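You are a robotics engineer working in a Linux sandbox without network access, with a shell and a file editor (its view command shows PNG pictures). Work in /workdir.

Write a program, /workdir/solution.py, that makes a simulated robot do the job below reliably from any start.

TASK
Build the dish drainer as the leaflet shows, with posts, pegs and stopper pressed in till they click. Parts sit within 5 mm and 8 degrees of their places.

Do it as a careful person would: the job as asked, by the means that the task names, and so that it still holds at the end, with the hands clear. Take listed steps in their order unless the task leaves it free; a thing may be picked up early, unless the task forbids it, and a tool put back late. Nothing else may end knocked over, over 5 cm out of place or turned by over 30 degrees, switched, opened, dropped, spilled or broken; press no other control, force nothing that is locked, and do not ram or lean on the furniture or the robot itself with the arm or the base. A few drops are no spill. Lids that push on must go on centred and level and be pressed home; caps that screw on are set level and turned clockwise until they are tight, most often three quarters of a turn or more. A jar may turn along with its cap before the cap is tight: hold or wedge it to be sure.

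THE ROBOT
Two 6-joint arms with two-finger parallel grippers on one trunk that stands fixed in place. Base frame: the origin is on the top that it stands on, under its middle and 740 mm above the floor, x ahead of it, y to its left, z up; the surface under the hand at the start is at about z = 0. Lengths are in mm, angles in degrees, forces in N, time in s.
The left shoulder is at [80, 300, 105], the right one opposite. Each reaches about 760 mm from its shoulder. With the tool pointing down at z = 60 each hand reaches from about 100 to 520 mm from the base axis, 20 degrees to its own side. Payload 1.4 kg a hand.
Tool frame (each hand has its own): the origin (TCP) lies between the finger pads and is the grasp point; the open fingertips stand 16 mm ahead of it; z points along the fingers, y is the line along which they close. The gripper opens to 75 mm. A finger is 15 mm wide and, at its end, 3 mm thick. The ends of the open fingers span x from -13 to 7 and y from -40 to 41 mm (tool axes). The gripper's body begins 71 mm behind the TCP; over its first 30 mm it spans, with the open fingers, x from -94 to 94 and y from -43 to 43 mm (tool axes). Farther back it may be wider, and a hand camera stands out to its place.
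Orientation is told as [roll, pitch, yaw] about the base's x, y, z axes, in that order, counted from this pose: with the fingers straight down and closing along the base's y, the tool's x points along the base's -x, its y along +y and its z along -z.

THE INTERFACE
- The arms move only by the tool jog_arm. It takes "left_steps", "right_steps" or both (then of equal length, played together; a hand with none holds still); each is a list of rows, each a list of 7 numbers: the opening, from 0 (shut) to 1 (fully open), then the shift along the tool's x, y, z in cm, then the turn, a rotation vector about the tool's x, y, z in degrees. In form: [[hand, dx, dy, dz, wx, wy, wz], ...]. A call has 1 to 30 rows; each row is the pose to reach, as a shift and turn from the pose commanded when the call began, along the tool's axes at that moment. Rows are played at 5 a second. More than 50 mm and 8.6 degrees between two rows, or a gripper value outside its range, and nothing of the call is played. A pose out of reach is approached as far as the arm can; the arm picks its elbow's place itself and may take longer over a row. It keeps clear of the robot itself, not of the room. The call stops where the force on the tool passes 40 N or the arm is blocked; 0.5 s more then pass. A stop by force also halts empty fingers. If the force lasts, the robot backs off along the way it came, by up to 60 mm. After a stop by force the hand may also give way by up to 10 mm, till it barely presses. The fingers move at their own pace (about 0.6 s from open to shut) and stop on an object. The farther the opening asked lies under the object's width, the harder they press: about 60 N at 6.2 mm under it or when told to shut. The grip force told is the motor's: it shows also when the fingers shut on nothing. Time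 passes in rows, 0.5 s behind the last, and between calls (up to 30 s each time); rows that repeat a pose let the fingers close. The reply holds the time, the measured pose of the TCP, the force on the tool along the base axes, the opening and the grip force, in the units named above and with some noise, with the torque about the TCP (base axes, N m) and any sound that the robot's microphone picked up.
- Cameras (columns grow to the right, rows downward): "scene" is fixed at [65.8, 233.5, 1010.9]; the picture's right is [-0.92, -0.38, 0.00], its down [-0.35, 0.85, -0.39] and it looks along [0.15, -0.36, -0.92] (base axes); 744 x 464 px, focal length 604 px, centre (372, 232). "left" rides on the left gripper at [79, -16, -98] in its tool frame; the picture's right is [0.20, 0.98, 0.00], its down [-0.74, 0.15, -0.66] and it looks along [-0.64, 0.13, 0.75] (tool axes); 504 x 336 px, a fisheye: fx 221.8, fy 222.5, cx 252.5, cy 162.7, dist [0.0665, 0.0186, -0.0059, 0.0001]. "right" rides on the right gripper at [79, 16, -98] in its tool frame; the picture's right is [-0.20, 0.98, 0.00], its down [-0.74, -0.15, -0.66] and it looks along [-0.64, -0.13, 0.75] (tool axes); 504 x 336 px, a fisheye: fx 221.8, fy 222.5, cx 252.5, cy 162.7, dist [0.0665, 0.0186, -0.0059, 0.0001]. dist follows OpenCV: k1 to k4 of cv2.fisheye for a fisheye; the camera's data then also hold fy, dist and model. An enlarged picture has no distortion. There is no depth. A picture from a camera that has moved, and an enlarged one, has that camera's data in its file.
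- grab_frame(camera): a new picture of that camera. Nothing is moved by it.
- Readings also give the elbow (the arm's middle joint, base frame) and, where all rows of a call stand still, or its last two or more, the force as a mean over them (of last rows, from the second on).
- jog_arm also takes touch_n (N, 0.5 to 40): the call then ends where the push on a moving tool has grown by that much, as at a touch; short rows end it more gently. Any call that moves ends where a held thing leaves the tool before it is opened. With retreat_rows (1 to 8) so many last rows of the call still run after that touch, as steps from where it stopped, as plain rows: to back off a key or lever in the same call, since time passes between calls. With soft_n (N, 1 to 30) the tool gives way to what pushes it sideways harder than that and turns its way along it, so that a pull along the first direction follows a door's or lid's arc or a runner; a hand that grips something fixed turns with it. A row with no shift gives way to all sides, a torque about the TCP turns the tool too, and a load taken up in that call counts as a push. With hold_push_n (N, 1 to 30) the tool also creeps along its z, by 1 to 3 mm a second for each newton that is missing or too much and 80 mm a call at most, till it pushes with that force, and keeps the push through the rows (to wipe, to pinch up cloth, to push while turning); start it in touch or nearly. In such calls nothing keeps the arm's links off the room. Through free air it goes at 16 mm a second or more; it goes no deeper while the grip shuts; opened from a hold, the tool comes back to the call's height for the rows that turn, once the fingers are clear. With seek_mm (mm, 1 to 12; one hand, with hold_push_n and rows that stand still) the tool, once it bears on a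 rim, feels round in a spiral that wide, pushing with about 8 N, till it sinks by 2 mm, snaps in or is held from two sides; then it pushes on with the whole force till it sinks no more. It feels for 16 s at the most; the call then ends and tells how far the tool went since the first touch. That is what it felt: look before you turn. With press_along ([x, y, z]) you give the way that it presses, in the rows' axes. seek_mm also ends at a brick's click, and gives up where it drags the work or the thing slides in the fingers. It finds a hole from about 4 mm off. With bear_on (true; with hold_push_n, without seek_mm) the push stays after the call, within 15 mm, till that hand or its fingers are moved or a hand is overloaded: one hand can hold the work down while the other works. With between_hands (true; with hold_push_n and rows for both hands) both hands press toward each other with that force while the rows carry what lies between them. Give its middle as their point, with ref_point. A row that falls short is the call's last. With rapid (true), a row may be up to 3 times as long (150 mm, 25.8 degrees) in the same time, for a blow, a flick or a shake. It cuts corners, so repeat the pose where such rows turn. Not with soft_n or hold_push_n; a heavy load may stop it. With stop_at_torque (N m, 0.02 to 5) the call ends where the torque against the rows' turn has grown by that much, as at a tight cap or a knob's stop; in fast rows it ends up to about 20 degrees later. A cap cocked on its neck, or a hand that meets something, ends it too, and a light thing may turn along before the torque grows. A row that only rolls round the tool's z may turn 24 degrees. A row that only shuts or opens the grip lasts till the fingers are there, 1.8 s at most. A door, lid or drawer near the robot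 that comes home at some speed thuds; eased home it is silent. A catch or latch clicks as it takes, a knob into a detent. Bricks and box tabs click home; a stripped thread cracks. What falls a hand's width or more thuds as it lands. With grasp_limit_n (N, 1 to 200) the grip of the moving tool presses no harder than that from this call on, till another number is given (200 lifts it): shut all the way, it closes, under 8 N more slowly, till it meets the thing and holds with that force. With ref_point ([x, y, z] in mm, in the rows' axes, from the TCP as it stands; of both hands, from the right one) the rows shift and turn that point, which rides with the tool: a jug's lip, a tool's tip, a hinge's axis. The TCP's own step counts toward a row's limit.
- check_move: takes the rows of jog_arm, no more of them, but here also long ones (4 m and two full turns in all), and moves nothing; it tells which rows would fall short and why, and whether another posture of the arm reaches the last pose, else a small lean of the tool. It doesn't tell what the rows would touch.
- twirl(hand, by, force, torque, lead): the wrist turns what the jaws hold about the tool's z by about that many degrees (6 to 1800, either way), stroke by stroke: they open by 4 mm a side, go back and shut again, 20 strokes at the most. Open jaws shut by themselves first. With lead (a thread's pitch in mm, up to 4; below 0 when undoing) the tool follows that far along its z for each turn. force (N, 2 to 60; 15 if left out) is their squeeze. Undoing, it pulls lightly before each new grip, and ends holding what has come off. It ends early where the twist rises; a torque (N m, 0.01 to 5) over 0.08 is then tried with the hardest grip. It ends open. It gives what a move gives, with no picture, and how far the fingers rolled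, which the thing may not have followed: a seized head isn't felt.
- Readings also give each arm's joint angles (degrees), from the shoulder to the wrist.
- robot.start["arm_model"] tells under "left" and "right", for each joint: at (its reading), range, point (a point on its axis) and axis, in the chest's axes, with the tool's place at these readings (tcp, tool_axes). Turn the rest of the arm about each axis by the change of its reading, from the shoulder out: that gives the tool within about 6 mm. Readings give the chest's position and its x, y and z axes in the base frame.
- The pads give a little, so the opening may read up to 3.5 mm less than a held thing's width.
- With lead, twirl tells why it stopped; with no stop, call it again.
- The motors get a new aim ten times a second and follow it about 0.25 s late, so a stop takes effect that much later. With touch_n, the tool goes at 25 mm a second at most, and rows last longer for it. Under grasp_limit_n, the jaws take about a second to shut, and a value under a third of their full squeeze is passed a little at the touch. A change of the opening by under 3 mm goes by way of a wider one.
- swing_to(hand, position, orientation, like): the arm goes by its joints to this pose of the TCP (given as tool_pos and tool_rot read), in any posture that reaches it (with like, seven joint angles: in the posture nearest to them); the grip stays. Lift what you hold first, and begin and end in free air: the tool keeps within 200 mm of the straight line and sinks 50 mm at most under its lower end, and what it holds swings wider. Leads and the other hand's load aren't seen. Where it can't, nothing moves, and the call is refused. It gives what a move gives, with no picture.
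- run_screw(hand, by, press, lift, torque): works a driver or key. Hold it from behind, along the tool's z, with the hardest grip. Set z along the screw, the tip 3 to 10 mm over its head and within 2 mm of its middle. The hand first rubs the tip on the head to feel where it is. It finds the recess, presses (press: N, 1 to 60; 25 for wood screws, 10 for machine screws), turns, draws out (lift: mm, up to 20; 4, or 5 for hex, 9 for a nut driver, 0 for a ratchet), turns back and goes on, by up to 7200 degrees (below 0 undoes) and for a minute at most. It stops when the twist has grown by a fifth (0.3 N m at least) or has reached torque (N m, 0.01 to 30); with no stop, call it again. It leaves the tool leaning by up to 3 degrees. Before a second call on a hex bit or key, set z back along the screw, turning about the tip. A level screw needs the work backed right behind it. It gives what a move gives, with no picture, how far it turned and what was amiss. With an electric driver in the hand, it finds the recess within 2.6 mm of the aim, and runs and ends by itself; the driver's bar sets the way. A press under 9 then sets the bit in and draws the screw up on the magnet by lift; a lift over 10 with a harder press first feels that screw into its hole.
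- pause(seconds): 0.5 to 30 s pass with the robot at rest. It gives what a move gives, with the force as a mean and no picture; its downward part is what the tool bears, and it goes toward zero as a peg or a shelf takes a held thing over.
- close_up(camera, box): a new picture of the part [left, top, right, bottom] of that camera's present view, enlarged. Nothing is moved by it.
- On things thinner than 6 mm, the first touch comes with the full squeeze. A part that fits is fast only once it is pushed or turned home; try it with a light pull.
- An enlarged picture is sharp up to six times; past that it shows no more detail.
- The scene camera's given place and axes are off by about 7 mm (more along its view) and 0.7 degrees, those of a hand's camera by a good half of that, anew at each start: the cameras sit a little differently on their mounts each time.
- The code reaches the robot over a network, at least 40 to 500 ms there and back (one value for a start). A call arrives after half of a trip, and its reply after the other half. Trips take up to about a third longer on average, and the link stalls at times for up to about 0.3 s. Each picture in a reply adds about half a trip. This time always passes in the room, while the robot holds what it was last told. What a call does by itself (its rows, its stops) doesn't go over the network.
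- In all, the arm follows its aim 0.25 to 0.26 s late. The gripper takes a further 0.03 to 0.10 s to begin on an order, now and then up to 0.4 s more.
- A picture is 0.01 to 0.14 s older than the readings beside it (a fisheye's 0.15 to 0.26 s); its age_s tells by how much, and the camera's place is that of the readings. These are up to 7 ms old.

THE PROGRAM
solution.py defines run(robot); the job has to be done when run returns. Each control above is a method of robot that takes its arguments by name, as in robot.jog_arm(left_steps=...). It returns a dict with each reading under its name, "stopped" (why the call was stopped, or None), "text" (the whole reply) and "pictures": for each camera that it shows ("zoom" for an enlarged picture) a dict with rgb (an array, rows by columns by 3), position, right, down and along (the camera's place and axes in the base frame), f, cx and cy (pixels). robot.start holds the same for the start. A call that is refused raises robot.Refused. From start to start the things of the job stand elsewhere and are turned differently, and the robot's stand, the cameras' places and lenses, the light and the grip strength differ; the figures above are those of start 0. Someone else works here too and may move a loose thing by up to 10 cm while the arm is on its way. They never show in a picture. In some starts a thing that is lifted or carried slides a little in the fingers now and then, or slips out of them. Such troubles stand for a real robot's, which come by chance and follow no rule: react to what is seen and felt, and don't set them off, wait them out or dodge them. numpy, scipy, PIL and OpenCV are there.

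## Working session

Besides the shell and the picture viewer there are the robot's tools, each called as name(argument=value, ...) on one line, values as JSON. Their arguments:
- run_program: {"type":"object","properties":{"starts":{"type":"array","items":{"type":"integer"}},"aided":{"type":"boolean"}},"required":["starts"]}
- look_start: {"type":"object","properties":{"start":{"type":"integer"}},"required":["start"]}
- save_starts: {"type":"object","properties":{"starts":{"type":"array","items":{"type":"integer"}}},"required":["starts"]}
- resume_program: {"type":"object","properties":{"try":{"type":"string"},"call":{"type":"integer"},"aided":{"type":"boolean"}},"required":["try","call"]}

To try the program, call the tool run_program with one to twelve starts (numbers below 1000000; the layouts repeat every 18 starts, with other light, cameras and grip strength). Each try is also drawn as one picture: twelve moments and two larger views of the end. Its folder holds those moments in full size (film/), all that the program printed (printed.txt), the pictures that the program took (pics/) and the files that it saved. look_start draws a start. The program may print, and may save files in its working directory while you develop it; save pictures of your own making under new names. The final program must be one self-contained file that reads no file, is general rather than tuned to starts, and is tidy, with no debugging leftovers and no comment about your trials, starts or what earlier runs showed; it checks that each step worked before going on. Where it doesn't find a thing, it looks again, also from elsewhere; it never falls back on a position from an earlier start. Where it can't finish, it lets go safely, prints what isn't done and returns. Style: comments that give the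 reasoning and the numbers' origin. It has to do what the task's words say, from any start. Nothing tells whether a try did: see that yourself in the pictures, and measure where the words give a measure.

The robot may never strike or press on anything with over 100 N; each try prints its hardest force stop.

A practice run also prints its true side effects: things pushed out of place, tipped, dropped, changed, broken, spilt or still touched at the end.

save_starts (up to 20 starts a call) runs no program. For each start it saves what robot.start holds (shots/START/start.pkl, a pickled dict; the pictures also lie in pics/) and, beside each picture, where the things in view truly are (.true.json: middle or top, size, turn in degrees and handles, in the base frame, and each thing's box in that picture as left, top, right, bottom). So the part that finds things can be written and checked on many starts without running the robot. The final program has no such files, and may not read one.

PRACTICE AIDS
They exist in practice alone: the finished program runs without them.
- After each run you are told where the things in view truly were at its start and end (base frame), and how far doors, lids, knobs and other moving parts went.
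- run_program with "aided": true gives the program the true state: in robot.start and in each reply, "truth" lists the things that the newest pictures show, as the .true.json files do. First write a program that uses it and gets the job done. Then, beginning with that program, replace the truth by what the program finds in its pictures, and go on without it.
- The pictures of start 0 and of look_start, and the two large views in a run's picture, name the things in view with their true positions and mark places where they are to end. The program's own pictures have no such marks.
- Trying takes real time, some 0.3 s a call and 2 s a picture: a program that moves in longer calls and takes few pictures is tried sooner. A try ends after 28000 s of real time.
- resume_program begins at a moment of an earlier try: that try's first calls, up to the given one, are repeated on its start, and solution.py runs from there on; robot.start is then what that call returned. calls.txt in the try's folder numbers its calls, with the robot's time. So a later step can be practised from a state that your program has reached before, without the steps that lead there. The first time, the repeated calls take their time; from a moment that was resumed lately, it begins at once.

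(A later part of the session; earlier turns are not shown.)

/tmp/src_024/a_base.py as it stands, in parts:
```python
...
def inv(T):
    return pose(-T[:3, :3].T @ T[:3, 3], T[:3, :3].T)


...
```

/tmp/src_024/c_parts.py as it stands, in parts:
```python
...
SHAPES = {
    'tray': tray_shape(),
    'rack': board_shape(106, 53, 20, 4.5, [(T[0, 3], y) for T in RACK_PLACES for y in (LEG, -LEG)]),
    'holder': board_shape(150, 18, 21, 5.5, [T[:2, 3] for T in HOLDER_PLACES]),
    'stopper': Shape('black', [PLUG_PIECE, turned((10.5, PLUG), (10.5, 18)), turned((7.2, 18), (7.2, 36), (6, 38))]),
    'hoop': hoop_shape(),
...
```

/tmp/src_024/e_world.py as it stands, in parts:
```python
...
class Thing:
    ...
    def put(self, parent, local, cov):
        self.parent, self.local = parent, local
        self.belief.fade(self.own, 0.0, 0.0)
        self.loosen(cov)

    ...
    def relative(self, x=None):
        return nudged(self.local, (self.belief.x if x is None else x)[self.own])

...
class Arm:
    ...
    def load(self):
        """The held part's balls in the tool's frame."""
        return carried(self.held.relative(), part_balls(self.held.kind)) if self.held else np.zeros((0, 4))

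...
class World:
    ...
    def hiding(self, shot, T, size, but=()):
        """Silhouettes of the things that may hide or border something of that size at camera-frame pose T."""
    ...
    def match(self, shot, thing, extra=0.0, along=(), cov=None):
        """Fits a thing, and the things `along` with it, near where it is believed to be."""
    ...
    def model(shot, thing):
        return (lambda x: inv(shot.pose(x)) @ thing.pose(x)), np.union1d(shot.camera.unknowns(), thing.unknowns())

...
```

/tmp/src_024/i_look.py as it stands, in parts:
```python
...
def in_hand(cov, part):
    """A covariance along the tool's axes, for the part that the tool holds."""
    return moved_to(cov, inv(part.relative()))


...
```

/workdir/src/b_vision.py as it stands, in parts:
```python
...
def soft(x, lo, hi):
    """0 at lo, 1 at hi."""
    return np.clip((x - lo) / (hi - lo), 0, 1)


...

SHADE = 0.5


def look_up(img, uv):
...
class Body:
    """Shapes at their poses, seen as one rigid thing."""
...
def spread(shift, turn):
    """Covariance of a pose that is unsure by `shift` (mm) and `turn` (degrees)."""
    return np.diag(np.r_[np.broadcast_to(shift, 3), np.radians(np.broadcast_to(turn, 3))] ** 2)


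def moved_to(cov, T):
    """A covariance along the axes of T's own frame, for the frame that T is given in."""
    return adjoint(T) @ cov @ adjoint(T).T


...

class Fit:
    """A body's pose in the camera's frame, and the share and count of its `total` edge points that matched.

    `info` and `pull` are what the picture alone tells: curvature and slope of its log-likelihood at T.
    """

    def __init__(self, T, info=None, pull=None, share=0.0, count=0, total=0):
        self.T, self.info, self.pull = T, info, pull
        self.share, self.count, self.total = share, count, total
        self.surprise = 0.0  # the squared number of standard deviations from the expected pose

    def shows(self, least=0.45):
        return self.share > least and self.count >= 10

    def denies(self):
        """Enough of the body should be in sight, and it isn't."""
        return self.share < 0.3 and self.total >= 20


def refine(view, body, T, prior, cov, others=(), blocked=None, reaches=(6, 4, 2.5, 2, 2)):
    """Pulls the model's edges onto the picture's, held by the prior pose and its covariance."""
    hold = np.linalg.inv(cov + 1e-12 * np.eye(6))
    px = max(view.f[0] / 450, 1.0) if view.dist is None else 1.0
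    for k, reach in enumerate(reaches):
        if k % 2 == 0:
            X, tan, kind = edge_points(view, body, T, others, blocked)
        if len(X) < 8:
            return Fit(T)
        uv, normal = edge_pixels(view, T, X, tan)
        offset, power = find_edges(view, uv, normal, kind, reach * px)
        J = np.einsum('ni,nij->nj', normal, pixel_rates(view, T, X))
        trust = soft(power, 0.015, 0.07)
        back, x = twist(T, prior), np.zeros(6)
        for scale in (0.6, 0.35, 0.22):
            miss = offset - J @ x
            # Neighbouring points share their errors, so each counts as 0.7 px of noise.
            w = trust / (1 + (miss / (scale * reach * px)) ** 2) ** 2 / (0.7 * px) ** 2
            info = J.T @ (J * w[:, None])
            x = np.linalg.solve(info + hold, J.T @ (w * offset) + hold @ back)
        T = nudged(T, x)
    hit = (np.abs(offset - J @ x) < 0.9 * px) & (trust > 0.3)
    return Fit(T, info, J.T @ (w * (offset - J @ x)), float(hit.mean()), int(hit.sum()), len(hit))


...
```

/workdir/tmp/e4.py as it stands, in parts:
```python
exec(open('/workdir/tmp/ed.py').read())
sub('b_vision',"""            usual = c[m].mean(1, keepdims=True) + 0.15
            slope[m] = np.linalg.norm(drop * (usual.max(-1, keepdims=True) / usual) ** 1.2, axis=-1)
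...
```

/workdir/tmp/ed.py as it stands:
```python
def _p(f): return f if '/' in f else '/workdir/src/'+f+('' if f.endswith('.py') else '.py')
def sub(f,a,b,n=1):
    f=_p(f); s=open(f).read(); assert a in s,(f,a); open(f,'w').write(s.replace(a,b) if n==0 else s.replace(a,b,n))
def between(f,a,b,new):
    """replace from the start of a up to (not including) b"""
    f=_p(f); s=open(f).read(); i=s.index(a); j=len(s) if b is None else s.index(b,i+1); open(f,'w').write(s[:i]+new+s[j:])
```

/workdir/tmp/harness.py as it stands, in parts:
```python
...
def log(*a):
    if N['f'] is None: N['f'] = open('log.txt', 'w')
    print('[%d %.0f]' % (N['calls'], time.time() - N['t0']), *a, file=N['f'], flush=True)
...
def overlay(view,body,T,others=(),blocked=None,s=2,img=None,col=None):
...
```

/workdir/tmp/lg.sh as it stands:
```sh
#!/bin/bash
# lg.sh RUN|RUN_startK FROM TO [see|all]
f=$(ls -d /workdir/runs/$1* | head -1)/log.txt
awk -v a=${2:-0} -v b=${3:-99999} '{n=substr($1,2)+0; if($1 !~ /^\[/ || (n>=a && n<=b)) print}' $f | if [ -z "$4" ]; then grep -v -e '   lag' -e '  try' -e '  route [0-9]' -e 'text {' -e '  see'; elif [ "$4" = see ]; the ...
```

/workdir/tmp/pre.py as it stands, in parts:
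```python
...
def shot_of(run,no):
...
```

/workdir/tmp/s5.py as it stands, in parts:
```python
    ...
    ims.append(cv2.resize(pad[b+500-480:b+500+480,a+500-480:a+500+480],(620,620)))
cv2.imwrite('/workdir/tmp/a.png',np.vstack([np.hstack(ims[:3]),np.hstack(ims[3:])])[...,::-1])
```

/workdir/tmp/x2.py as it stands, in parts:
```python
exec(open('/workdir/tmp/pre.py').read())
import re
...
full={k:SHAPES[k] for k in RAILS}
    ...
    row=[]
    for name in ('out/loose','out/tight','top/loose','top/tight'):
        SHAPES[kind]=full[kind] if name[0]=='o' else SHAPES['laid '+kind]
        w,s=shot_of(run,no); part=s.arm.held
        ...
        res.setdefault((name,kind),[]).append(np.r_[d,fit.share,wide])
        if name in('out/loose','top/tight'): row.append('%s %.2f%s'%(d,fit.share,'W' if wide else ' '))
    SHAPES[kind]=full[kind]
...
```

```bash
cd /workdir; cat > tmp/e5.py <<'E'
exec(open('/workdir/tmp/ed.py').read())
sub('b_vision','''class Fit:
''','''def outbid(uv, normal, offset):
    """Which points have found an edge that lies nearer to another edge of the model.

    A rail's side is as white as its top or as grey as the table, so of its two edges often only one shows.
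    """
    i, j = np.nonzero((cdist(uv + offset[:, None] * normal, uv) < np.hypot(offset, 2.5)[:, None]) & (normal @ normal.T > 0.9))
    apart = ((uv[j] - uv[i]) * normal[i]).sum(1)
    lost = np.zeros(len(uv), bool)
    lost[i[(np.abs(apart) > 0.5) & (np.abs(offset[i] - apart) < np.abs(offset[i]))]] = True
    return lost


class Fit:
''')
sub('b_vision','''        trust = soft(power, 0.015, 0.07)
''','''        spare = outbid(uv, normal, offset) & (power > 0.03) & np.char.startswith(kind, 'white') & OUTBID
        trust = soft(power, 0.015, 0.07) * ~spare
''')
sub('b_vision','''    hit = (np.abs(offset - J @ x) < 0.9 * px) & (trust > 0.3)
''','''    hit = ((np.abs(offset - J @ x) < 0.9 * px) & (trust > 0.3))[~spare]
''')
sub('b_vision','SHADE = 0.5\n','SHADE = 0.5\nOUTBID = True\n')
E
python3 tmp/e5.py; python3 - <<'E'
import re
s=open('/workdir/tmp/x2.py').read()
s=s.replace("('out/loose','out/tight','top/loose','top/tight')","('out/tight','outb/tight')").replace("        SHAPES[kind]=full[kind] if name[0]=='o' else SHAPES['laid '+kind]","        OUTBID=name.startswith('outb')").replace("if name in('out/loose','top/tight'): row","row")
open('/workdir/tmp/x2.py','w').write(s)
E
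export OMP_NUM_THREADS=1 OPENBLAS_NUM_THREADS=1; time python3 tmp/x2.py v | cut -c1-250
```

```text
21 334 l [-0.1 -0.1 -1.5 -0.5 -0.2  0.2] 0.82  [-0.   0.1 -0.8  0.1 -0.1  0.1] 0.75 
21 356 l [ 0.2 -0.3 -0.6 -0.8 -0.4  0. ] 1.00  [ 0.5 -0.4 -1.4 -0.4 -0.7  0.1] 1.00 
21 376 s [ 0.4  0.2 -0.1 -0.   0.1  0.2] 0.92  [ 0.4  0.2 -0.1 -0.   0.1  0.2] 0.92 
21 397 s [ 0.1 -0.2  0.5 -0.5  0.   0.2] 0.71  [ 0.6 -0.4 -0.3 -0.1 -0.4  0.5] 0.73 
28 342 l [ 0.3  0.1 -0.3 -0.4 -0.2  0.3] 0.80  [ 0.3  0.1 -0.3 -0.2 -0.2  0.3] 0.81 
28 366 l [-0.   0.1 -0.  -0.6  0.   0.1] 1.00  [ 0.1  0.1 -0.9 -0.1 -0.3  0.1] 1.00 
28 390 s [ 0.8  0.6 -1.3 -0.1  0.4  0.3] 0.90  [ 0.8  0.6 -1.3 -0.1  0.4  0.3] 0.90 
28 427 s [-7.  -0.8  1.3  0.6  0.1 -0.9] 0.80W [-6.9 -0.7  1.2  0.5  0.1 -0.9] 0.79W
18 285 l [ 0.2 -0.2  0.3 -0.5 -0.3  0.2] 0.70  [ 0.2 -0.2  0.3 -0.5 -0.2  0.2] 0.71 
18 311 l [ 0.4 -0.2 -1.  -0.4 -0.5 -0. ] 0.85  [ 0.4 -0.2 -1.  -0.3 -0.5 -0. ] 1.00 
18 337 s [ 0.1  0.7 -0.5 -0.2  0.3  0.7] 0.95  [ 0.1  0.7 -0.5 -0.2  0.3  0.7] 0.95 
18 356 s [ 1.   0.1 -0.   0.1 -0.1 -0.2] 0.72  [ 1.   0.1 -0.   0.1 -0.1 -0.1] 0.72 
20 437 l [ 0.4  0.1 -1.1  0.1 -0.6 -0.1] 0.94  [ 0.4  0.1 -1.1  0.1 -0.6 -0.1] 0.97 
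22 288 l [-0.7 -0.6 -3.5 -1.6  1.1 -0. ] 0.64W [-0.1  0.4  0.2  0.   0.4  0.1] 0.67 
22 312 l [ 0.2 -0.1 -1.9 -0.1 -0.4 -0.1] 0.91  [ 0.2 -0.1 -1.9 -0.1 -0.4 -0.1] 0.93 
22 337 s [ 0.4  0.6 -0.6 -0.1  0.1  0.4] 0.81  [ 0.4  0.6 -0.6 -0.1  0.1  0.4] 0.81 
22 355 s [ 0.7 -0.1 -1.1 -0.3 -0.5  0.1] 0.68  [ 0.7 -0.1 -1.1 -0.3 -0.5  0.1] 0.68 
24 453 l [ -1.6   3.4  11.    0.9 -10.6   1.6] 0.74W [ -1.4   3.5  11.3   1.  -10.4   1.6] 0.78W
41 293 l [-1.  -0.3 -1.4 -0.1 -0.2 -0.1] 0.83  [-1.  -0.3 -1.4 -0.1 -0.2 -0.1] 0.88 
41 316 l [ 0.1 -0.3 -0.2  0.1 -0.2  0.2] 0.96  [ 0.1 -0.3 -0.2  0.1 -0.2  0.2] 0.96 
41 340 s [ 0.6  0.4  0.1 -0.1  0.   0.3] 0.73  [ 0.6  0.4  0.1 -0.1  0.   0.3] 0.73 
41 359 s [ 0.2  0.  -0.5 -0.2 -0.1  0.3] 0.87  [ 0.2  0.  -0.5 -0.2 -0.1  0.3] 0.87 
26 400 l [ 0.  -0.2  0.2 -0.6 -0.1 -0.1] 0.79  [ 0.  -0.2  0.2 -0.6 -0.1 -0.1] 0.79 
26 421 l [ 0.2 -0.1 -1.  -0.1 -0.3 -0.3] 0.92  [ 0.2 -0.1 -1.  -0.1 -0.3 -0.3] 0.92 
26 443 s [-0.4 -0.8  0.7 -0.  -0.2 -0.3] 0.74  [-0.4 -0.8  0.7 -0.  -0.2 -0.3] 0.74 
26 463 s [ 1.3  0.3 -0.3  0.2 -0.1 -0.1] 0.89  [ 1.3  0.3 -0.3  0.1 -0.2 -0.2] 0.89 
29 300 l [-1.1  0.1 -0.4 -0.2  0.1  0.1] 0.86  [-1.1  0.1 -0.3 -0.   0.1  0. ] 0.86 
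29 324 l [ 0.3 -0.3 -1.3 -0.5 -0.5  0.3] 0.96  [ 0.2 -0.1 -0.7 -0.1 -0.3  0.2] 0.99 
29 399 s [ 0.7  0.1  0.4 -0.1 -0.   0.1] 0.75  [ 0.7  0.2  0.8 -0.1 -0.3  0.2] 0.75 
29 420 s [-0.3 -0.5 -0.6 -0.   0.1 -0.4] 0.94  [-0.3 -0.5 -0.7 -0.   0.1 -0.4] 0.94 
31 296 l [-3.6 -1.  -7.7 -1.8  8.3 -0.8] 0.73W [-0.1  0.8  0.3  0.2  0.4  0.5] 0.74 
31 318 l [-1.5 -0.7 -1.9 -1.9  4.5 -0.9] 0.84W [-0.1  0.2  0.3 -0.   0.2  0. ] 0.81 
31 384 s [ 0.5  0.8 -0.8 -0.   0.3  0.4] 0.89  [ 0.6  1.2  0.9 -0.1 -0.7  0.7] 0.88 
31 404 s [ 0.6 -0.1 -0.5 -0.   0.2 -0.2] 0.86  [ 0.6 -0.1 -0.5 -0.   0.2 -0.2] 0.93 
32 385 l [ 0.2 -0.2 -0.2 -0.2 -0.3 -0.1] 0.69  [ 0.2 -0.2 -0.2 -0.2 -0.3 -0.1] 0.68 
32 409 l [-0.1 -0.   0.4 -0.2 -0.  -0.3] 0.62  [-0.1 -0.   0.4 -0.2 -0.  -0.3] 0.62 
32 456 l [ 0.2 -0.2 -1.4  0.  -0.4  0.1] 0.96  [ 0.2 -0.2 -1.4  0.  -0.4  0.1] 0.96 
32 478 s [ 1.  -0.1 -1.3 -0.5  0.2  0.2] 0.79  [ 1.  -0.1 -1.3 -0.5  0.2  0.2] 0.79 
32 499 s [ 0.2  0.2 -0.1  0.1  0.1  0.1] 0.81  [ 0.2  0.2 -0.1  0.1  0.1  0.1] 0.81 
33 335 l
33 345 l [-1.5 -0.7 -4.  -1.4  0.9  0.2] 0.77W [-0.7  0.4 -0.2  0.1  0.1  0.3] 0.79 
33 390 l [ 0.6 -0.6 -1.6 -1.8 -1.8  0.5] 0.80W [ 0.3 -0.1 -1.2  0.  -0.6  0.2] 0.82 
33 413 s [-0.   0.6 -0.3  0.   0.1  0.4] 0.53  [-0.   0.6 -0.3  0.   0.1  0.4] 0.53 
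33 432 s [ 0.3 -0.3  0.  -0.4 -0.2  0.1] 0.58  [10.9 -0.3  0.2 -1.1 -3.7  0.8] 0.73W
34 310 l [-0.8 -1.3 -4.  -1.7  0.6 -0.5] 0.88W [-0.2 -0.  -0.5  0.  -0.1 -0.3] 0.85 
34 333 l [ 0.3 -1.3 -4.5 -2.2 -1.8  0.3] 0.91W [ 0.4 -0.3 -2.3  0.1 -0.8  0.1] 0.88 
34 359 s [ 1.6  1.5  0.3  0.  -0.8 -1.1] 0.69  [ 1.5  1.6  0.4  0.1 -0.8 -1.1] 0.80 
34 451 s [-0.3  0.   0.2 -0.2 -0.   0.6] 0.83  [-0.3  0.   0.2 -0.2 -0.   0.6] 0.83 
35 328 l [ 0.  -0.5 -1.2 -0.1 -0.5 -0.3] 0.82  [ 0.  -0.5 -1.2 -0.1 -0.5 -0.3] 0.88 
35 376 l [ 0.  -0.2 -1.1  0.2 -0.1  0.1] 0.99  [ 0.  -0.2 -1.1  0.2 -0.1  0.1] 0.99 
35 403 s [ 0.9  0.6  0.4 -0.1  0.   0.4] 0.73  [ 0.9  0.6  0.4 -0.1  0.   0.4] 0.73 
35 425 s [ 0.5 -0.1 -0.9 -0.2  0.1  0.2] 0.90  [ 0.5 -0.1 -0.9 -0.2  0.1  0.2] 0.90 
37 395 l [ 1.  -0.6 -1.2 -0.1 -2.1 -0.7] 0.92  [ 0.9 -0.6 -1.2 -0.1 -2.1 -0.7] 0.92 
37 440 l [ 0.1 -0.2  0.1 -0.3 -0.1  0.1] 0.79  [ 0.1 -0.2  0.1 -0.3 -0.1  0.1] 0.79 
37 461 l [-0.1 -0.5  1.2 -0.5 -0.1  0.2] 0.79  [-0.1 -0.5  1.2 -0.5 -0.1  0.2] 0.79 
37 496 l [-0.1 -0.3  1.  -0.2 -0.1  0. ] 0.74  [-0.1 -0.3  1.  -0.2 -0.1  0. ] 0.74 
37 543 s
37 553 s [ 0.5  0.3  0.3 -0.1  0.1  0.3] 0.92  [ 0.5  0.3  0.3 -0.1  0.1  0.3] 0.92 
37 575 s [ 0.9  0.3  0.7  0.1 -0.1  0.1] 0.79  [ 0.9  0.3  0.8  0.1 -0.1  0.1] 0.79 
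38 346 l [ 0.7  0.  -0.2 -0.1 -0.1 -0.1] 0.81  [ 0.8  0.1  0.1 -0.  -0.1 -0.1] 0.86 
38 372 l [ 0.4 -0.2 -1.4  0.3 -0.6  0.3] 0.89  [ 0.4 -0.2 -1.4  0.3 -0.6  0.3] 0.89 
38 416 s [ 0.3 -0.4 -0.1  0.   0.1 -0.3] 0.81  [ 0.3 -0.4 -0.1  0.   0.1 -0.3] 0.81 
38 439 s [ 0.6 -0.2 -0.  -0.1  0.  -0.1] 0.82  [ 0.7 -0.2 -0.  -0.2  0.  -0.1] 0.83 
39 362 l [-1.1 -0.7 -3.6 -2.   2.4 -0.6] 0.73W [-0.   0.  -1.5 -0.3 -0.3 -0. ] 0.71 
39 390 l [ 0.1  0.2 -0.1 -0.  -0.2  0.1] 0.84  [ 0.1  0.2 -0.1 -0.  -0.2  0.1] 0.91 
39 413 s [ 0.7  0.2 -0.7 -0.   0.4  0.1] 0.88  [ 0.7  0.2 -0.7 -0.   0.4  0.1] 0.88 
39 463 s [ 0.4  0.7  2.3 -2.5  1.1 -0.6] 0.77W [ 0.8  0.4 -0.3 -0.1 -0.5 -0.2] 0.64 
42 330 l [-0.1  0.4  0.   0.1  0.1  0.2] 0.66  [-0.1  0.4  0.1  0.1  0.1  0.2] 0.71 
42 356 l [ 0.3  0.3 -7.7  0.1 -1.1  0. ] 0.74  [ 0.3  0.3 -7.8  0.1 -1.1  0. ] 0.75 
42 393 s
42 402 s [ 3.7 -0.4 -0.7  0.1 -0.6 -0.1] 0.84W [ 0.7 -0.1 -0.1 -0.  -0.1 -0.2] 0.78 
42 454 s [ 1.3 -0.6 -0.6 -0.1 -0.3 -0.6] 0.66  [ 1.4 -0.6 -0.6 -0.1 -0.4 -0.6] 0.65 
('out/tight', 'long rail') 37 med [ 0.07 -0.22 -1.05 -0.23 -0.21  0.04  0.82  0.  ] mad [0.28 0.37 1.24 0.44 0.36 0.21] rms [0.86 0.74 3.07 0.9  2.46 0.41] wide 9.0
('outb/tight', 'long rail') 37 med [ 0.09 -0.14 -0.49 -0.03 -0.24  0.06  0.85  0.  ] mad [0.27 0.3  1.04 0.14 0.27 0.19] rms [0.45 0.64 2.45 0.27 1.79 0.34] wide 1.0
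('out/tight', 'short rail') 32 med [ 0.54  0.11 -0.13 -0.07  0.05  0.12  0.81  0.  ] mad [0.5  0.49 0.7  0.14 0.21 0.36] rms [1.56 0.51 0.75 0.49 0.33 0.4 ] wide 3.0
('outb/tight', 'short rail') 32 med [ 0.6   0.15 -0.13 -0.08  0.02  0.14  0.8   0.  ] mad [0.4  0.39 0.66 0.12 0.21 0.43] rms [2.39 0.53 0.63 0.26 0.71 0.43] wide 2.0
real	0m34.456s
user	0m34.354s
sys	0m0.619s
```

```bash
cd /workdir; tmp/lg.sh 024_start33 426 450 see | grep -v "long rail" | cut -c1-170 | head -40; echo; tmp/lg.sh 024_start42 350 372 see | cut -c1-170 | head -40
```

```text
[427 1706]   see right tray 0.46 86 [ 0.26  0.3   0.37  0.04  0.16 -0.22] [ 390.53 -306.94   -0.52] False
[427 1706]   see right holder 0.93 170 [ 0.33 -0.13  0.46  0.06 -0.04  0.06] [371.78  -7.44   0.02] True
[427 1706]   see right rack 0.6 37 [-1.35  0.23 -1.98  0.17 -0.04 -0.13] [ 384.94 -605.25    0.28] True
[427 1707]   see right short rail 1.0 134 [-0.06  0.64  0.23  0.01 -0.02  0.04] [152.02 -94.16   0.2 ] True
[427 1707]  pre [ 0.32  0.75  1.02 -0.31 -0.04  0.13]
[428 1710]  at [ 1.61 -0.58  0.1   0.15  0.03 -0.08] [-0.4  0.1  1.7]
[429 1712]  shut 17.0 [ 1.52 -0.43 -0.27  0.07  0.02  0.01] [-3.2 -2.1  2.1]
[430 1713]  put cost [0.04]
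[430 1713]  near 1.5 16.2
[432 1721]   see right tray 0.79 117 [-0.29  1.65 -0.28 -0.03  0.01 -0.17] [ 391.74 -306.67   -0.56] True
[432 1722]   see right short rail 0.66 81 [ 1.06 -0.19  2.55 -4.47 -0.32 -0.16] [ 388.72 -165.45  108.45] True
[432 1722]  tips [[-0.7, -2.1, 34.5], [-0.7, -1.5, 33.6]] 1.1
[433 1725]  above [[-0.7, -2.1, 34.5], [-0.7, -1.5, 33.6]] 1.1
[434 1731]  aim  [[-0.5, -0.5, 19.1], [-0.5, -1.2, 19.3]]
[435 1735]   see right tray 0.82 113 [-0.55  0.27 -0.06  0.   -0.01  0.09] [ 391.86 -306.4    -0.56] True
[435 1735]  tips [[-0.7, -1.2, 19.2], [-0.7, -1.6, 19.6]] 1.01
[436 1742]  aim  [[-0.2, 0.2, 20.4], [-0.2, 0.1, 20.3]]
[437 1744]   see right tray 0.81 109 [ 0.01  0.28  0.09  0.03 -0.02  0.05] [ 391.94 -306.39   -0.56] True
[437 1745]  tips [[-0.3, -0.1, 20.2], [-0.3, 0.0, 20.2]] 0.99
[439 1758]   see right tray 0.8 111 [-0.1  -0.2  -0.78 -0.18  0.07  0.17] [ 391.95 -306.4    -0.56] True
[439 1759]   see right short rail 0.73 138 [-0.29  0.12  1.01 -0.39  0.49  0.24] [ 390.23 -163.2    83.38] True
[440 1767]  above [[1.0, 0.1, 9.4], [1.0, 0.2, 8.7]] 1.17
[440 1767]  half [[1.0, 0.1, 9.4], [1.0, 0.2, 8.7]] [-0.5 -0.4  1.3]
[441 1775]  in [[0.5, 0.5, 4.0], [0.5, 0.1, 3.8]] [1.1 0.3 0.1] True
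[444 1783]   see right tray 0.83 114 [-0.28 -0.24  0.13  0.05 -0.    0.11] [ 391.6  -306.16   -0.55] True
[444 1783]   see right short rail 0.92 171 [ 0.44  0.08 -0.93  0.3  -0.06 -0.04] [ 388.83 -162.95   73.76] True
[444 1783] MARK done 18 short rail
[447 1792]   see right tray 0.67 603 [ 0.05 -0.18 -0.22 -0.06  0.09 -0.08] [ 391.7  -306.1    -0.58] True
[447 1792]   see right short rail 0.76 92 [-0.15  0.08  0.04  0.14  0.12  0.07] [ 395.7  -448.64   74.46] True
[447 1792]   see right short rail 0.0 0 [0. 0. 0. 0. 0. 0.] [ 388.97 -163.07   73.83] False
[447 1792]   see right cup 0.49 27 [-0.07  0.11  0.02 -0.03  0.01 -0.  ] [ 427.06 -408.92    4.43] True
[447 1792]   see right cup 0.47 34 [ 0.13 -0.03  0.05 -0.04  0.06 -0.02] [ 360.81 -411.37    4.81] True
[447 1792]   see right hoop 0.69 62 [-0.01 -0.02 -0.05 -0.01 -0.    0.03] [ 392.34 -322.93    6.45] True
[447 1792]   see right hoop 0.66 65 [ 0.07  0.04 -0.02  0.    0.02 -0.02] [ 391.7 -296.3    6.4] True
[447 1792]   see right hoop 0.51 53 [-0.05  0.03 -0.01 -0.   -0.    0.05] [ 391.06 -269.27    6.42] True
[447 1792]   see right hoop 0.54 49 [-0.07 -0.12  0.02  0.    0.01 -0.  ] [ 390.1  -242.15    6.29] True
[447 1792]   see right hoop 0.57 51 [-0.04 -0.14 -0.03 -0.    0.05  0.02] [ 389.64 -215.01    6.43] True
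[447 1792]   see right hoop 0.52 12 [ 0.01  0.05 -0.01 -0.01 -0.   -0.  ] [ 389.03 -188.35    6.43] True

[350 1423]   see right long rail 0.93 184 [-0.89 -0.15  0.64 -0.07  0.04 -0.22] [ 261.69 -332.32   -0.1 ] True
[350 1423]  pre [ 0.32  2.57  0.12 -0.34  0.11  0.23]
[351 1427]  at [ 0.02 -0.83  0.51  0.26  0.11  0.02] [-0.7 -0.2  1.1]
[352 1429]  shut 17.0 [ 0.14 -0.8   0.4   0.25  0.04 -0.08] [-1.   0.2  3.2]
[353 1431]  put cost [1.6]
[353 1431]  near 1.6 16.1
[356 1462]   see right tray 0.71 120 [-1.37 -0.04 -0.62 -0.07  0.04 -0.02] [ 405.62 -322.68   -0.9 ] True
[356 1463]   see right long rail 0.72 137 [-0.12  2.96 -5.04  9.37 -0.67 -0.05] [ 320.34 -321.69   99.77] True
[356 1463]  tips [[1.9, 3.0, 41.7], [1.9, 2.8, 36.6]] 1.45
[358 1472]   see scene tray 0.96 157 [ 0.51 -0.48 -0.03  0.01 -0.02  0.07] [ 405.09 -323.14   -0.93] True
[358 1472]   see scene long rail 0.83 105 [-0.04 -0.09 -0.52 -0.82 -0.07  0.12] [ 320.04 -321.96   99.43] True
[359 1476]   see scene tray 0.75 212 [-0.43  0.48 -0.34  0.03  0.05  0.12] [ 405.36 -322.71   -0.95] True
[359 1476]   see scene long rail 0.87 254 [ 0.64 -2.56 -2.88 -5.42 -0.73  0.27] [ 322.22 -321.28   96.24] True
[359 1477]  above [[2.6, 1.5, 40.2], [2.7, 0.1, 31.1]] 0.68
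[360 1484]  aim  [[0.8, -0.5, 34.1], [0.8, -0.8, 33.6]]
[361 1487]   see right tray 0.69 116 [-0.18  0.14 -0.02  0.03 -0.    0.03] [ 405.43 -322.76   -0.98] True
[361 1487]  tips [[1.3, -0.2, 33.8], [1.3, -0.4, 33.4]] 0.74
[363 1495]   see right tray 0.75 121 [-0.12  0.17 -0.1   0.01 -0.01 -0.  ] [ 405.43 -322.75   -0.98] True
[363 1495]   WIDER long rail 0.76 141
[363 1495]   see right long rail 0.93 172 [ 0.56 -0.74 -2.64 -0.13 -0.53  0.06] [ 322.87 -322.45   77.1 ] True
[365 1504]   see scene tray 0.96 132 [ 0.12 -0.03 -0.09  0.01 -0.03  0.  ] [ 405.41 -322.82   -0.99] True
[365 1504]   see scene long rail 0.86 103 [-0.62 -0.18 -0.19 -1.07 -0.09  0.06] [ 323.06 -323.1    76.91] True
[366 1508]   see scene tray 0.88 288 [-0.13 -0.06 -0.12  0.01  0.04 -0.01] [ 405.36 -322.76   -1.02] True
[366 1508]   see scene long rail 1.0 229 [-0.26 -1.23 -0.23 -4.63  0.03  0.02] [ 324.22 -323.27   76.45] True
[366 1508]  above [[0.5, -1.0, 17.4], [0.6, -1.8, 14.5]] 0.57
[366 1508]  half [[0.5, -1.0, 17.4], [0.6, -1.8, 14.5]] [0.5 0.1 1. ]
[367 1519]  in [[0.3, -1.7, 3.7], [0.3, -2.5, 1.1]] [ 0.1 -1.2  0.8] True
[370 1529]   see right tray 0.79 154 [-0.14 -0.15  0.23  0.01 -0.03 -0.01] [ 405.09 -322.6    -0.98] True
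[370 1529]   see right long rail 0.82 178 [ 0.02 -0.22 -0.55  0.55 -0.06 -0.1 ] [ 322.68 -323.59   60.16] True
[370 1529] MARK done 16 long rail
[371 1534] PLAN short rail right 2.0 [-79.    0.   19.9] [ 0.21  0.   -0.98] [334.73 -69.13  -0.07] [ 0. -0.  1.] 18 
[372 1536]  near 1.0 22.5
```

```bash
cd /workdir; cat > tmp/x3.py <<'E'
exec(open('/workdir/tmp/pre.py').read())
ims=[]
for a in sys.argv[1:]:
    run,no=a.split(':'); w,s=shot_of(run,int(no)); part=s.arm.held
    part.put(s.arm,part.relative(),moved_to(spread((0.9, 0.4, 1.1), (0.4, 0.6, 0.6)),inv(part.relative())))
    row=[]
    for extra in (0.0,in_hand(spread((4,1,5),(0.6,8,2)),part)):
        fit=w.match(s,part,extra); print(a,fit.share,fit.count,fit.total,fit.surprise)
        im=overlay(s.view,Body(part.shape),fit.T,w.hiding(s,fit.T,150,[part]),s.blocked,2)
        row.append(im[:480,300:700])
    ims.append(np.hstack(row))
cv2.imwrite('/workdir/tmp/a.png',np.hstack(ims)[...,::-1])
E
python3 tmp/x3.py 024_start33:432 024_start34:359
```

```text
024_start33:432 0.5846153846153846 76 130 1.1115107114147178
024_start33:432 0.7333333333333333 88 120 8.717773825450237
024_start34:359 0.7960526315789473 121 152 9.183182921035755
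024_start34:359 0.8263888888888888 119 144 0.9520780667751485
```

View /workdir/tmp/a.png

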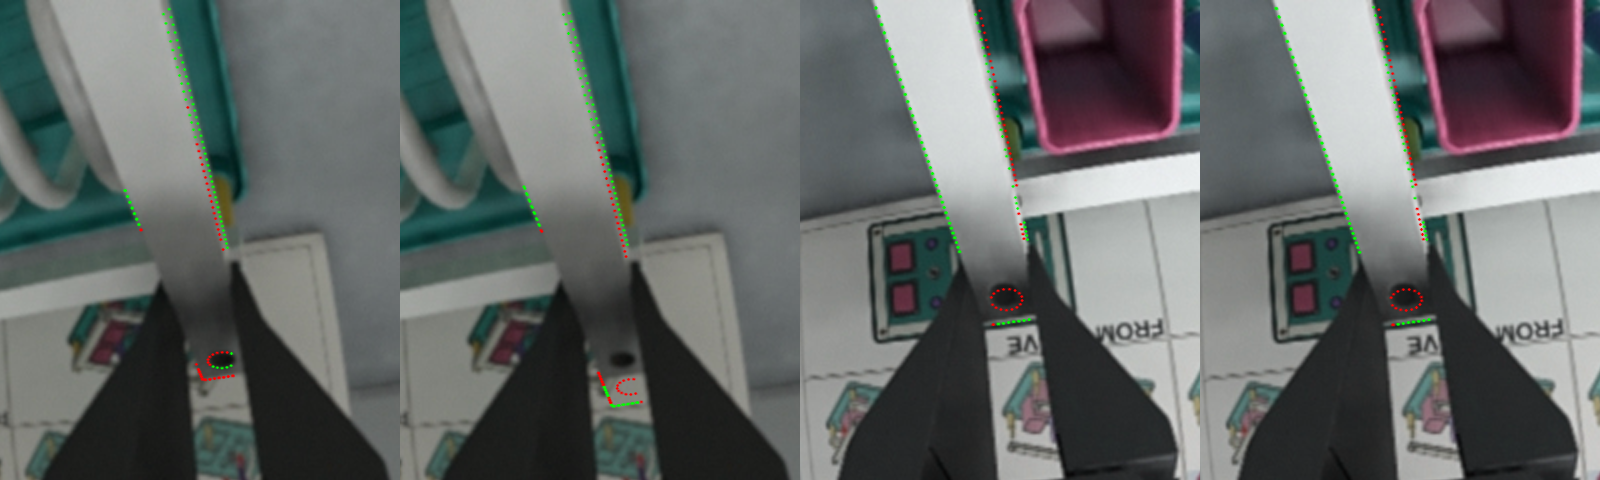

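```bash
cd /workdir; sed -n 128,267p src/f_find.py; sed -n 70,100p src/b_vision.py
```

```text
                    and (np.abs(np.diff(np.log(light[1:-1] + 0.05))) < 0.15).all())
    for part in world.standing_in(thing):  # a row of like parts also fits when it is off by one
        S = inv(shot.pose()) @ T @ part.relative()
        fit = refine(shot.view, Body(part.shape), S, S, spread(0.6, 1.5), (), shot.blocked, (2, 2))
        if fit.share < 0.2 and thing is not world.tray:
            return False
    corners = np.vstack(thing.shape.pieces)
    return shot.shows(apply(T, corners)).mean() > {'leaflet': 0.2, 'tray': 0.45}.get(thing.kind, 0.7)


def search_holes(world, shot, part):
    """A part that was dropped may have fallen into a hole or onto its pins."""
    doubt = IN_HOLE[part.kind] + spread((0, 0, 1.2), 0)  # a plug that hasn't clicked sits higher
    for board, seat in world.free_places(part):
        there = board.pose() @ seat
        if np.linalg.norm((there - part.last)[:2, 3]) < 50 and gap(there, shot.pose())[0] < CLOSE:
            part.put(board, seat, doubt)
            fit = world.match(shot, part)
            log('  try hole', part.kind, there[:3, 3], round(fit.share, 2), fit.count)  # dbg
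            if fit.share > 0.62 and fit.count >= 15:
                world.accept(shot, part, fit)
                part.home = board is world.tray and part.kind not in PLUGGED
                return True
            part.parent, part.local = None, None
    return False


def supposed(world, shot, thing, T, cov):
    """The fit of a thing that is supposed to be near pose T."""
    thing.put(None, T, 0 * cov)
    fit = world.match(shot, thing, along=world.standing_in(thing), cov=cov)
    there = shot.pose() @ fit.T
    if any(t is not thing and t.known and gap(t.pose(), there)[0] < 15 for t in world.all(thing.kind)):
        return Fit(fit.T)  # that is its twin
    return fit


def search(world, shot, thing):
    """Looks for a thing as it was laid out. A likely one that isn't in plain view is noted as a hint."""
    kind, best = thing.kind, None
    doubt = spread((30, 50, 3), (0.7, 1, 2)) if kind == 'leaflet' else spread((7, 7, 4), (0.7, 0.7, 6))
    for T in standing_poses(world, shot, kind, unexplained(world, shot)):
        fit = supposed(world, shot, thing, T, doubt)
        there, merit = shot.pose() @ fit.T, fit.count * fit.share ** 2
        if fit.share > 0.4: log('  try', kind, T[:3, 3], '->', there[:3, 3], round(yaw_of(there)), round(fit.share, 2), fit.count)  # dbg
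        if fit.share <= LEAST_SHARE.get(kind, 0.6) or fit.count < 9:
            continue
        if not whole(world, shot, thing, there):
            thing.hint = max(thing.hint, (merit, thing.middle(there)), key=lambda hint: hint[0])
        elif best is None or merit > best[0]:  # it stays flat on the table, whatever the camera's error makes of it
            best = merit, fit, flat(*there[:2, 3], yaw_of(there))
            if fit.share > 0.85 and kind not in ('cup', 'leaflet'):
                break
    thing.local = None
    if best is not None:
        thing.put(None, best[2], ON_TABLE)
        if kind != 'leaflet':  # only an obstacle, and not measured well enough to correct a camera
            world.accept(shot, thing, best[1])
    return thing.known


def rests(world, part, T):
    """Whether the part at pose T touches something and sinks into nothing."""
    balls = carried(T, part_balls(part.kind))
    solids = FEET['left'] + FEET['right'] + [s for t in world.known() if t is not part for s in placed(t.kind, t.pose())]
    return -4.5 < min((balls[:, 2] - balls[:, 3]).min(), solid_gaps(balls, solids).min()) < 7


def cross_check(world, part, T, cov, shots):
    """Refines a supposed pose by each picture in turn. Returns it, its covariance, and how each picture fits it."""
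    for shot in shots:
        fit = supposed(world, shot, part, T, cov + APART)
        if fit.shows():
            T, cov = shot.pose() @ fit.T, np.linalg.inv(np.linalg.inv(cov + APART) + fit.info)
    return T, cov, [supposed(world, shot, part, T, APART) for shot in shots]


def search_stray(world, shot, part):
    """Looks for a part that may lie in any way. One picture leaves that open, so two from different sides have to agree."""
    if search_holes(world, shot, part):
        return True
    kind, eye, free = part.kind, shot.pose()[:3, 3], unexplained(world, shot, part.shape.colour)
    poses = standing_poses(world, shot, kind, free) + fallen_poses(world, shot, kind, free)
    # It may lie on the table, which is likeliest, or on other things, or be about where it was.
    leads = [(T, level(LYING, T), 1.0) for T in poses] + [(part.last, level(TUMBLED, part.last), 0.85)]
    leads += [(pose((eye - T[:3, 3]) * 14 / eye[2]) @ T, level(TUMBLED, T), 0.85) for T in poses]
    shares = [fit.share * fit.shows(0.55) for fit in (supposed(world, shot, part, T, cov) for T, cov, _ in leads)]
    fresh = [leads[k] for k in np.argsort([-s * lead[2] for s, lead in zip(shares, leads)])[:6] if shares[k]]
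    shots, rated = [shot] + part.shots[:2], []
    for guess, doubt, favour in part.leads + fresh:
        T, cov, fits = cross_check(world, part, guess, doubt, shots)
        seen = [(s, fit) for s, fit in zip(shots, fits) if fit.total >= 10]
        if favour == 1:  # it stays on the table, whatever the cameras' errors make of it
            T = flat(*T[:2, 3], yaw_of(T @ inv(guess)), guess[2, 3]) @ pose(R=guess[:3, :3])
        if seen and rests(world, part, T) and not any(fit.denies() for fit in fits):
            sides = np.array([unit(s.pose()[:3, 3] - T[:3, 3]) for s, fit in seen if fit.shows(0.6)]).reshape(-1, 3)
            sure = (sides @ sides.T < 0.95).any() and any(whole(world, s, part, T) for s, _ in seen)
            rated.append((favour * np.mean([fit.share for _, fit in seen]) + 0.15 * sure, sure, cov, (T, doubt, favour)))
        log('  lead', kind, T[:3, 3], T[:3, 2], favour, [(round(fit.share, 2), fit.total) for fit in fits], rests(world, part, T), rated and rated[-1][3][0] is T and rated[-1][:2])  # dbg
    rated.sort(key=lambda option: -option[0])
    part.local, part.leads = None, [lead for merit, _, _, lead in rated[:3] if merit > 0.5]
    if part.leads:
        merit, sure, cov, (T, _, _) = rated[0]
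        part.shots, part.hint = [shot.frozen()] + part.shots, (merit, part.middle(T))
        if sure:
            part.put(None, T, cov + 2 * APART)
            part.shots, part.leads = [], []
    return part.known


def find_jars(world, shot):
    """The neighbouring kit's jars, by their blue lids."""
    for p in patches(shot, shot.view.colour('blue') * ~shot.blocked, JAR_LID, 1300, 6000):
        if p[0] < 600 and unit(p - shot.pose()[:3, 3])[2] < -0.5:
            world.jar_rays = world.rays_to([jar for jar in world.jars if np.linalg.norm(jar - p) > 50] + [p])


def find_wall(world, shot):
    """The table ends at a wall on the right, about along x. The wall is yellower than the table."""
    img = shot.view.img
    seen = from_above(shot, unexplained(world, shot) & (np.ptp(img, axis=-1) < 0.25 * img.max(-1)), 0) > 0.99
    warmth = from_above(shot, (img[..., 1] - img[..., 2]) / (img[..., 1] + 0.05), 0)
    rows = (GRID[:, 0, 0] > -60) & (GRID[:, 0, 0] < 600)
    x, y = GRID[rows, 0, 0] - 300, GRID[0, 3:-3, 1]
    both = (seen[:, :-6] & seen[:, 6:])[rows] & (y < BASES['right'][1] - 110)
    if world.jars:  # they stand in for the wall's foot where that is hidden
        expected = np.median(world.jars, 0)[1] - BENCH
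        world.wall_rays = world.rays_to([(100, expected + 5, 0), (500, expected + 5, 0)])
        both &= np.abs(y - expected) < 45
    steps = np.clip(warmth[:, :-6] - warmth[:, 6:], -0.05, 0.05)[rows] * both
    best = 0.02 if world.jars else 0.012  # a weaker step may be the table's own mottling
    for slope in np.linspace(-0.04, 0.04, 9):
        columns = np.clip(np.arange(len(y)) + np.round(slope * x / CELL).astype(int)[:, None], 0, len(y) - 1)
        step = np.take_along_axis(steps, columns, 1).sum(0) / (np.take_along_axis(both, columns, 1).sum(0) + 30)
        step *= 1 - 25 * slope ** 2  # a short piece of wall tells little about its direction
        if step.max() > best:
            best = step.max()
            middle = y[(np.abs(y - y[step.argmax()]) < 20) & (step > 0.7 * best)].mean()
            world.wall_rays = world.rays_to([(300 + d, middle + slope * d, 0) for d in (-200, 200)])
    log('  wall', world.wall, best, world.jars)  # dbg
            ok &= np.linalg.norm(uv - self.c, axis=-1) < 0.5 * self.w - margin - 2
        return ok

    def colour(self, name):
        """How much each pixel looks like that material, 0 to 1."""
        if name not in self.maps:
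            self.maps[name] = colour_score(self.img, name).astype(np.float32)
        return self.maps[name]


def colour_score(c, name):
    r, g, b = c[..., 0], c[..., 1], c[..., 2]
    top = np.maximum(np.maximum(r, g), b) + 0.05
    low = np.minimum(np.minimum(r, g), b)
    if name == 'teal':
        return soft((np.minimum(g, b) - r) / top, 0.12, 0.25) * soft((b - g) / top, 0.2, 0.1)
    if name == 'yellow':
        return soft((np.minimum(r, g) - b) / top, 0.25, 0.42) * soft((r - g) / top, 0.3, 0.2)
    if name == 'purple':
        return soft((b - g) / top, 0.18, 0.35) * soft((r - g) / top, 0.03, 0.12) * soft((b - r) / top, 0.0, 0.1)
    if name == 'pink':
        return soft((r - g) / top, 0.15, 0.32) * soft((b - g) / top, 0.0, 0.07) * soft((r - b) / top, 0.0, 0.1)
    if name == 'wood':
        return (soft((r - b) / top, 0.15, 0.3) * soft((g - b) / top, 0.0, 0.07)
                * soft((r - g) / top, 0.1, 0.2) * soft((r - g) / top, 0.6, 0.5))
    if name == 'blue':
        return soft((b - r) / top, 0.35, 0.5) * soft((b - g) / top, 0.15, 0.25) * soft((g - r) / top, 0.05, 0.15)
    if name == 'paper':
        return soft(low, 0.5, 0.9) * soft((r - b) / top, 0.0, 0.05) * soft((r - b) / top, 0.3, 0.2)
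    if name == 'white':
        return soft(low, 0.6, 1.1) * soft(1 - low / top, 0.35, 0.2)
```

```bash
cd /workdir; python3 - <<'E'
import glob,re,pickle
for d in sorted(glob.glob('runs/02[0-4]_*')):
    L=open(d+'/log.txt').read().split('\n'); rec=None
    for i,l in enumerate(L):
        if 'TROUBLE' in l and 'slipped' in l:
            rec=rec or {r[0]:r for r in pickle.load(open(d+'/rec.pkl','rb'))}
            n=int(l.split()[0][1:])
            shut=[int(x.split()[0][1:]) for x in L[:i] if '  shut ' in x][-1]
            for k in range(n,shut-1,-1):
                if k in rec and rec[k][3].get('stopped'):
                    h='left' if 'left_steps' in rec[k][2] else 'right'
                    print(d[-11:],l[-45:],'calls after shut',k-shut,'dt %.1f'%(rec[k][3]['t']-rec[shut][3]['t']),rec[shut][3][h+'_tool_pos'],'->',rec[k][3][h+'_tool_pos'],rec[k][3]['stopped'][:90]); break
E
```

```text
023_start19 ] TROUBLE the post slipped out of the fingers calls after shut 2 dt 7.9 [369.4, 191.3, 51.0] -> [377.3, 77.7, 354.3] stopped in row 23 (left hand): the held thing left the tool; the commanded pose is now the
024_start27 ] TROUBLE the post slipped out of the fingers calls after shut 2 dt 8.4 [259.4, 90.8, 52.9] -> [500.7, -351.1, 93.7] stopped in row 28 (right hand): the held thing left the tool; the commanded pose is now th
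024_start33 UBLE the long rail slipped out of the fingers calls after shut 2 dt 4.1 [244.1, -277.3, 23.6] -> [268.4, -288.0, 166.1] stopped in row 8 (right hand): the held thing left the tool; the commanded pose is now the
024_start33 UBLE the long rail slipped out of the fingers calls after shut 2 dt 4.8 [168.5, -384.1, 19.5] -> [265.4, -453.4, 165.5] stopped in row 9 (right hand): the held thing left the tool; the commanded pose is now the
024_start35 UBLE the long rail slipped out of the fingers calls after shut 2 dt 3.9 [174.2, -152.3, 21.0] -> [182.8, -155.0, 132.3] stopped in row 10 (right hand): the held thing left the tool; the commanded pose is now th
024_start37 BLE the short rail slipped out of the fingers calls after shut 2 dt 4.8 [253.6, 150.8, 25.5] -> [266.3, 142.5, 158.0] stopped in row 8 (right hand): the held thing left the tool; the commanded pose is now the
024_start39 BLE the short rail slipped out of the fingers calls after shut 2 dt 3.8 [-0.8, -157.0, 19.3] -> [21.8, -118.8, 79.5] stopped in row 9 (right hand): the held thing left the tool; the commanded pose is now the
024_start42 BLE the short rail slipped out of the fingers calls after shut 2 dt 4.4 [247.3, -67.4, 18.6] -> [281.7, -98.0, 150.2] stopped in row 9 (right hand): the held thing left the tool; the commanded pose is now the
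024_start42 BLE the short rail slipped out of the fingers calls after shut 2 dt 3.4 [350.5, -125.6, 19.0] -> [360.5, -141.7, 132.3] stopped in row 7 (right hand): the held thing left the tool; the commanded pose is now the
```

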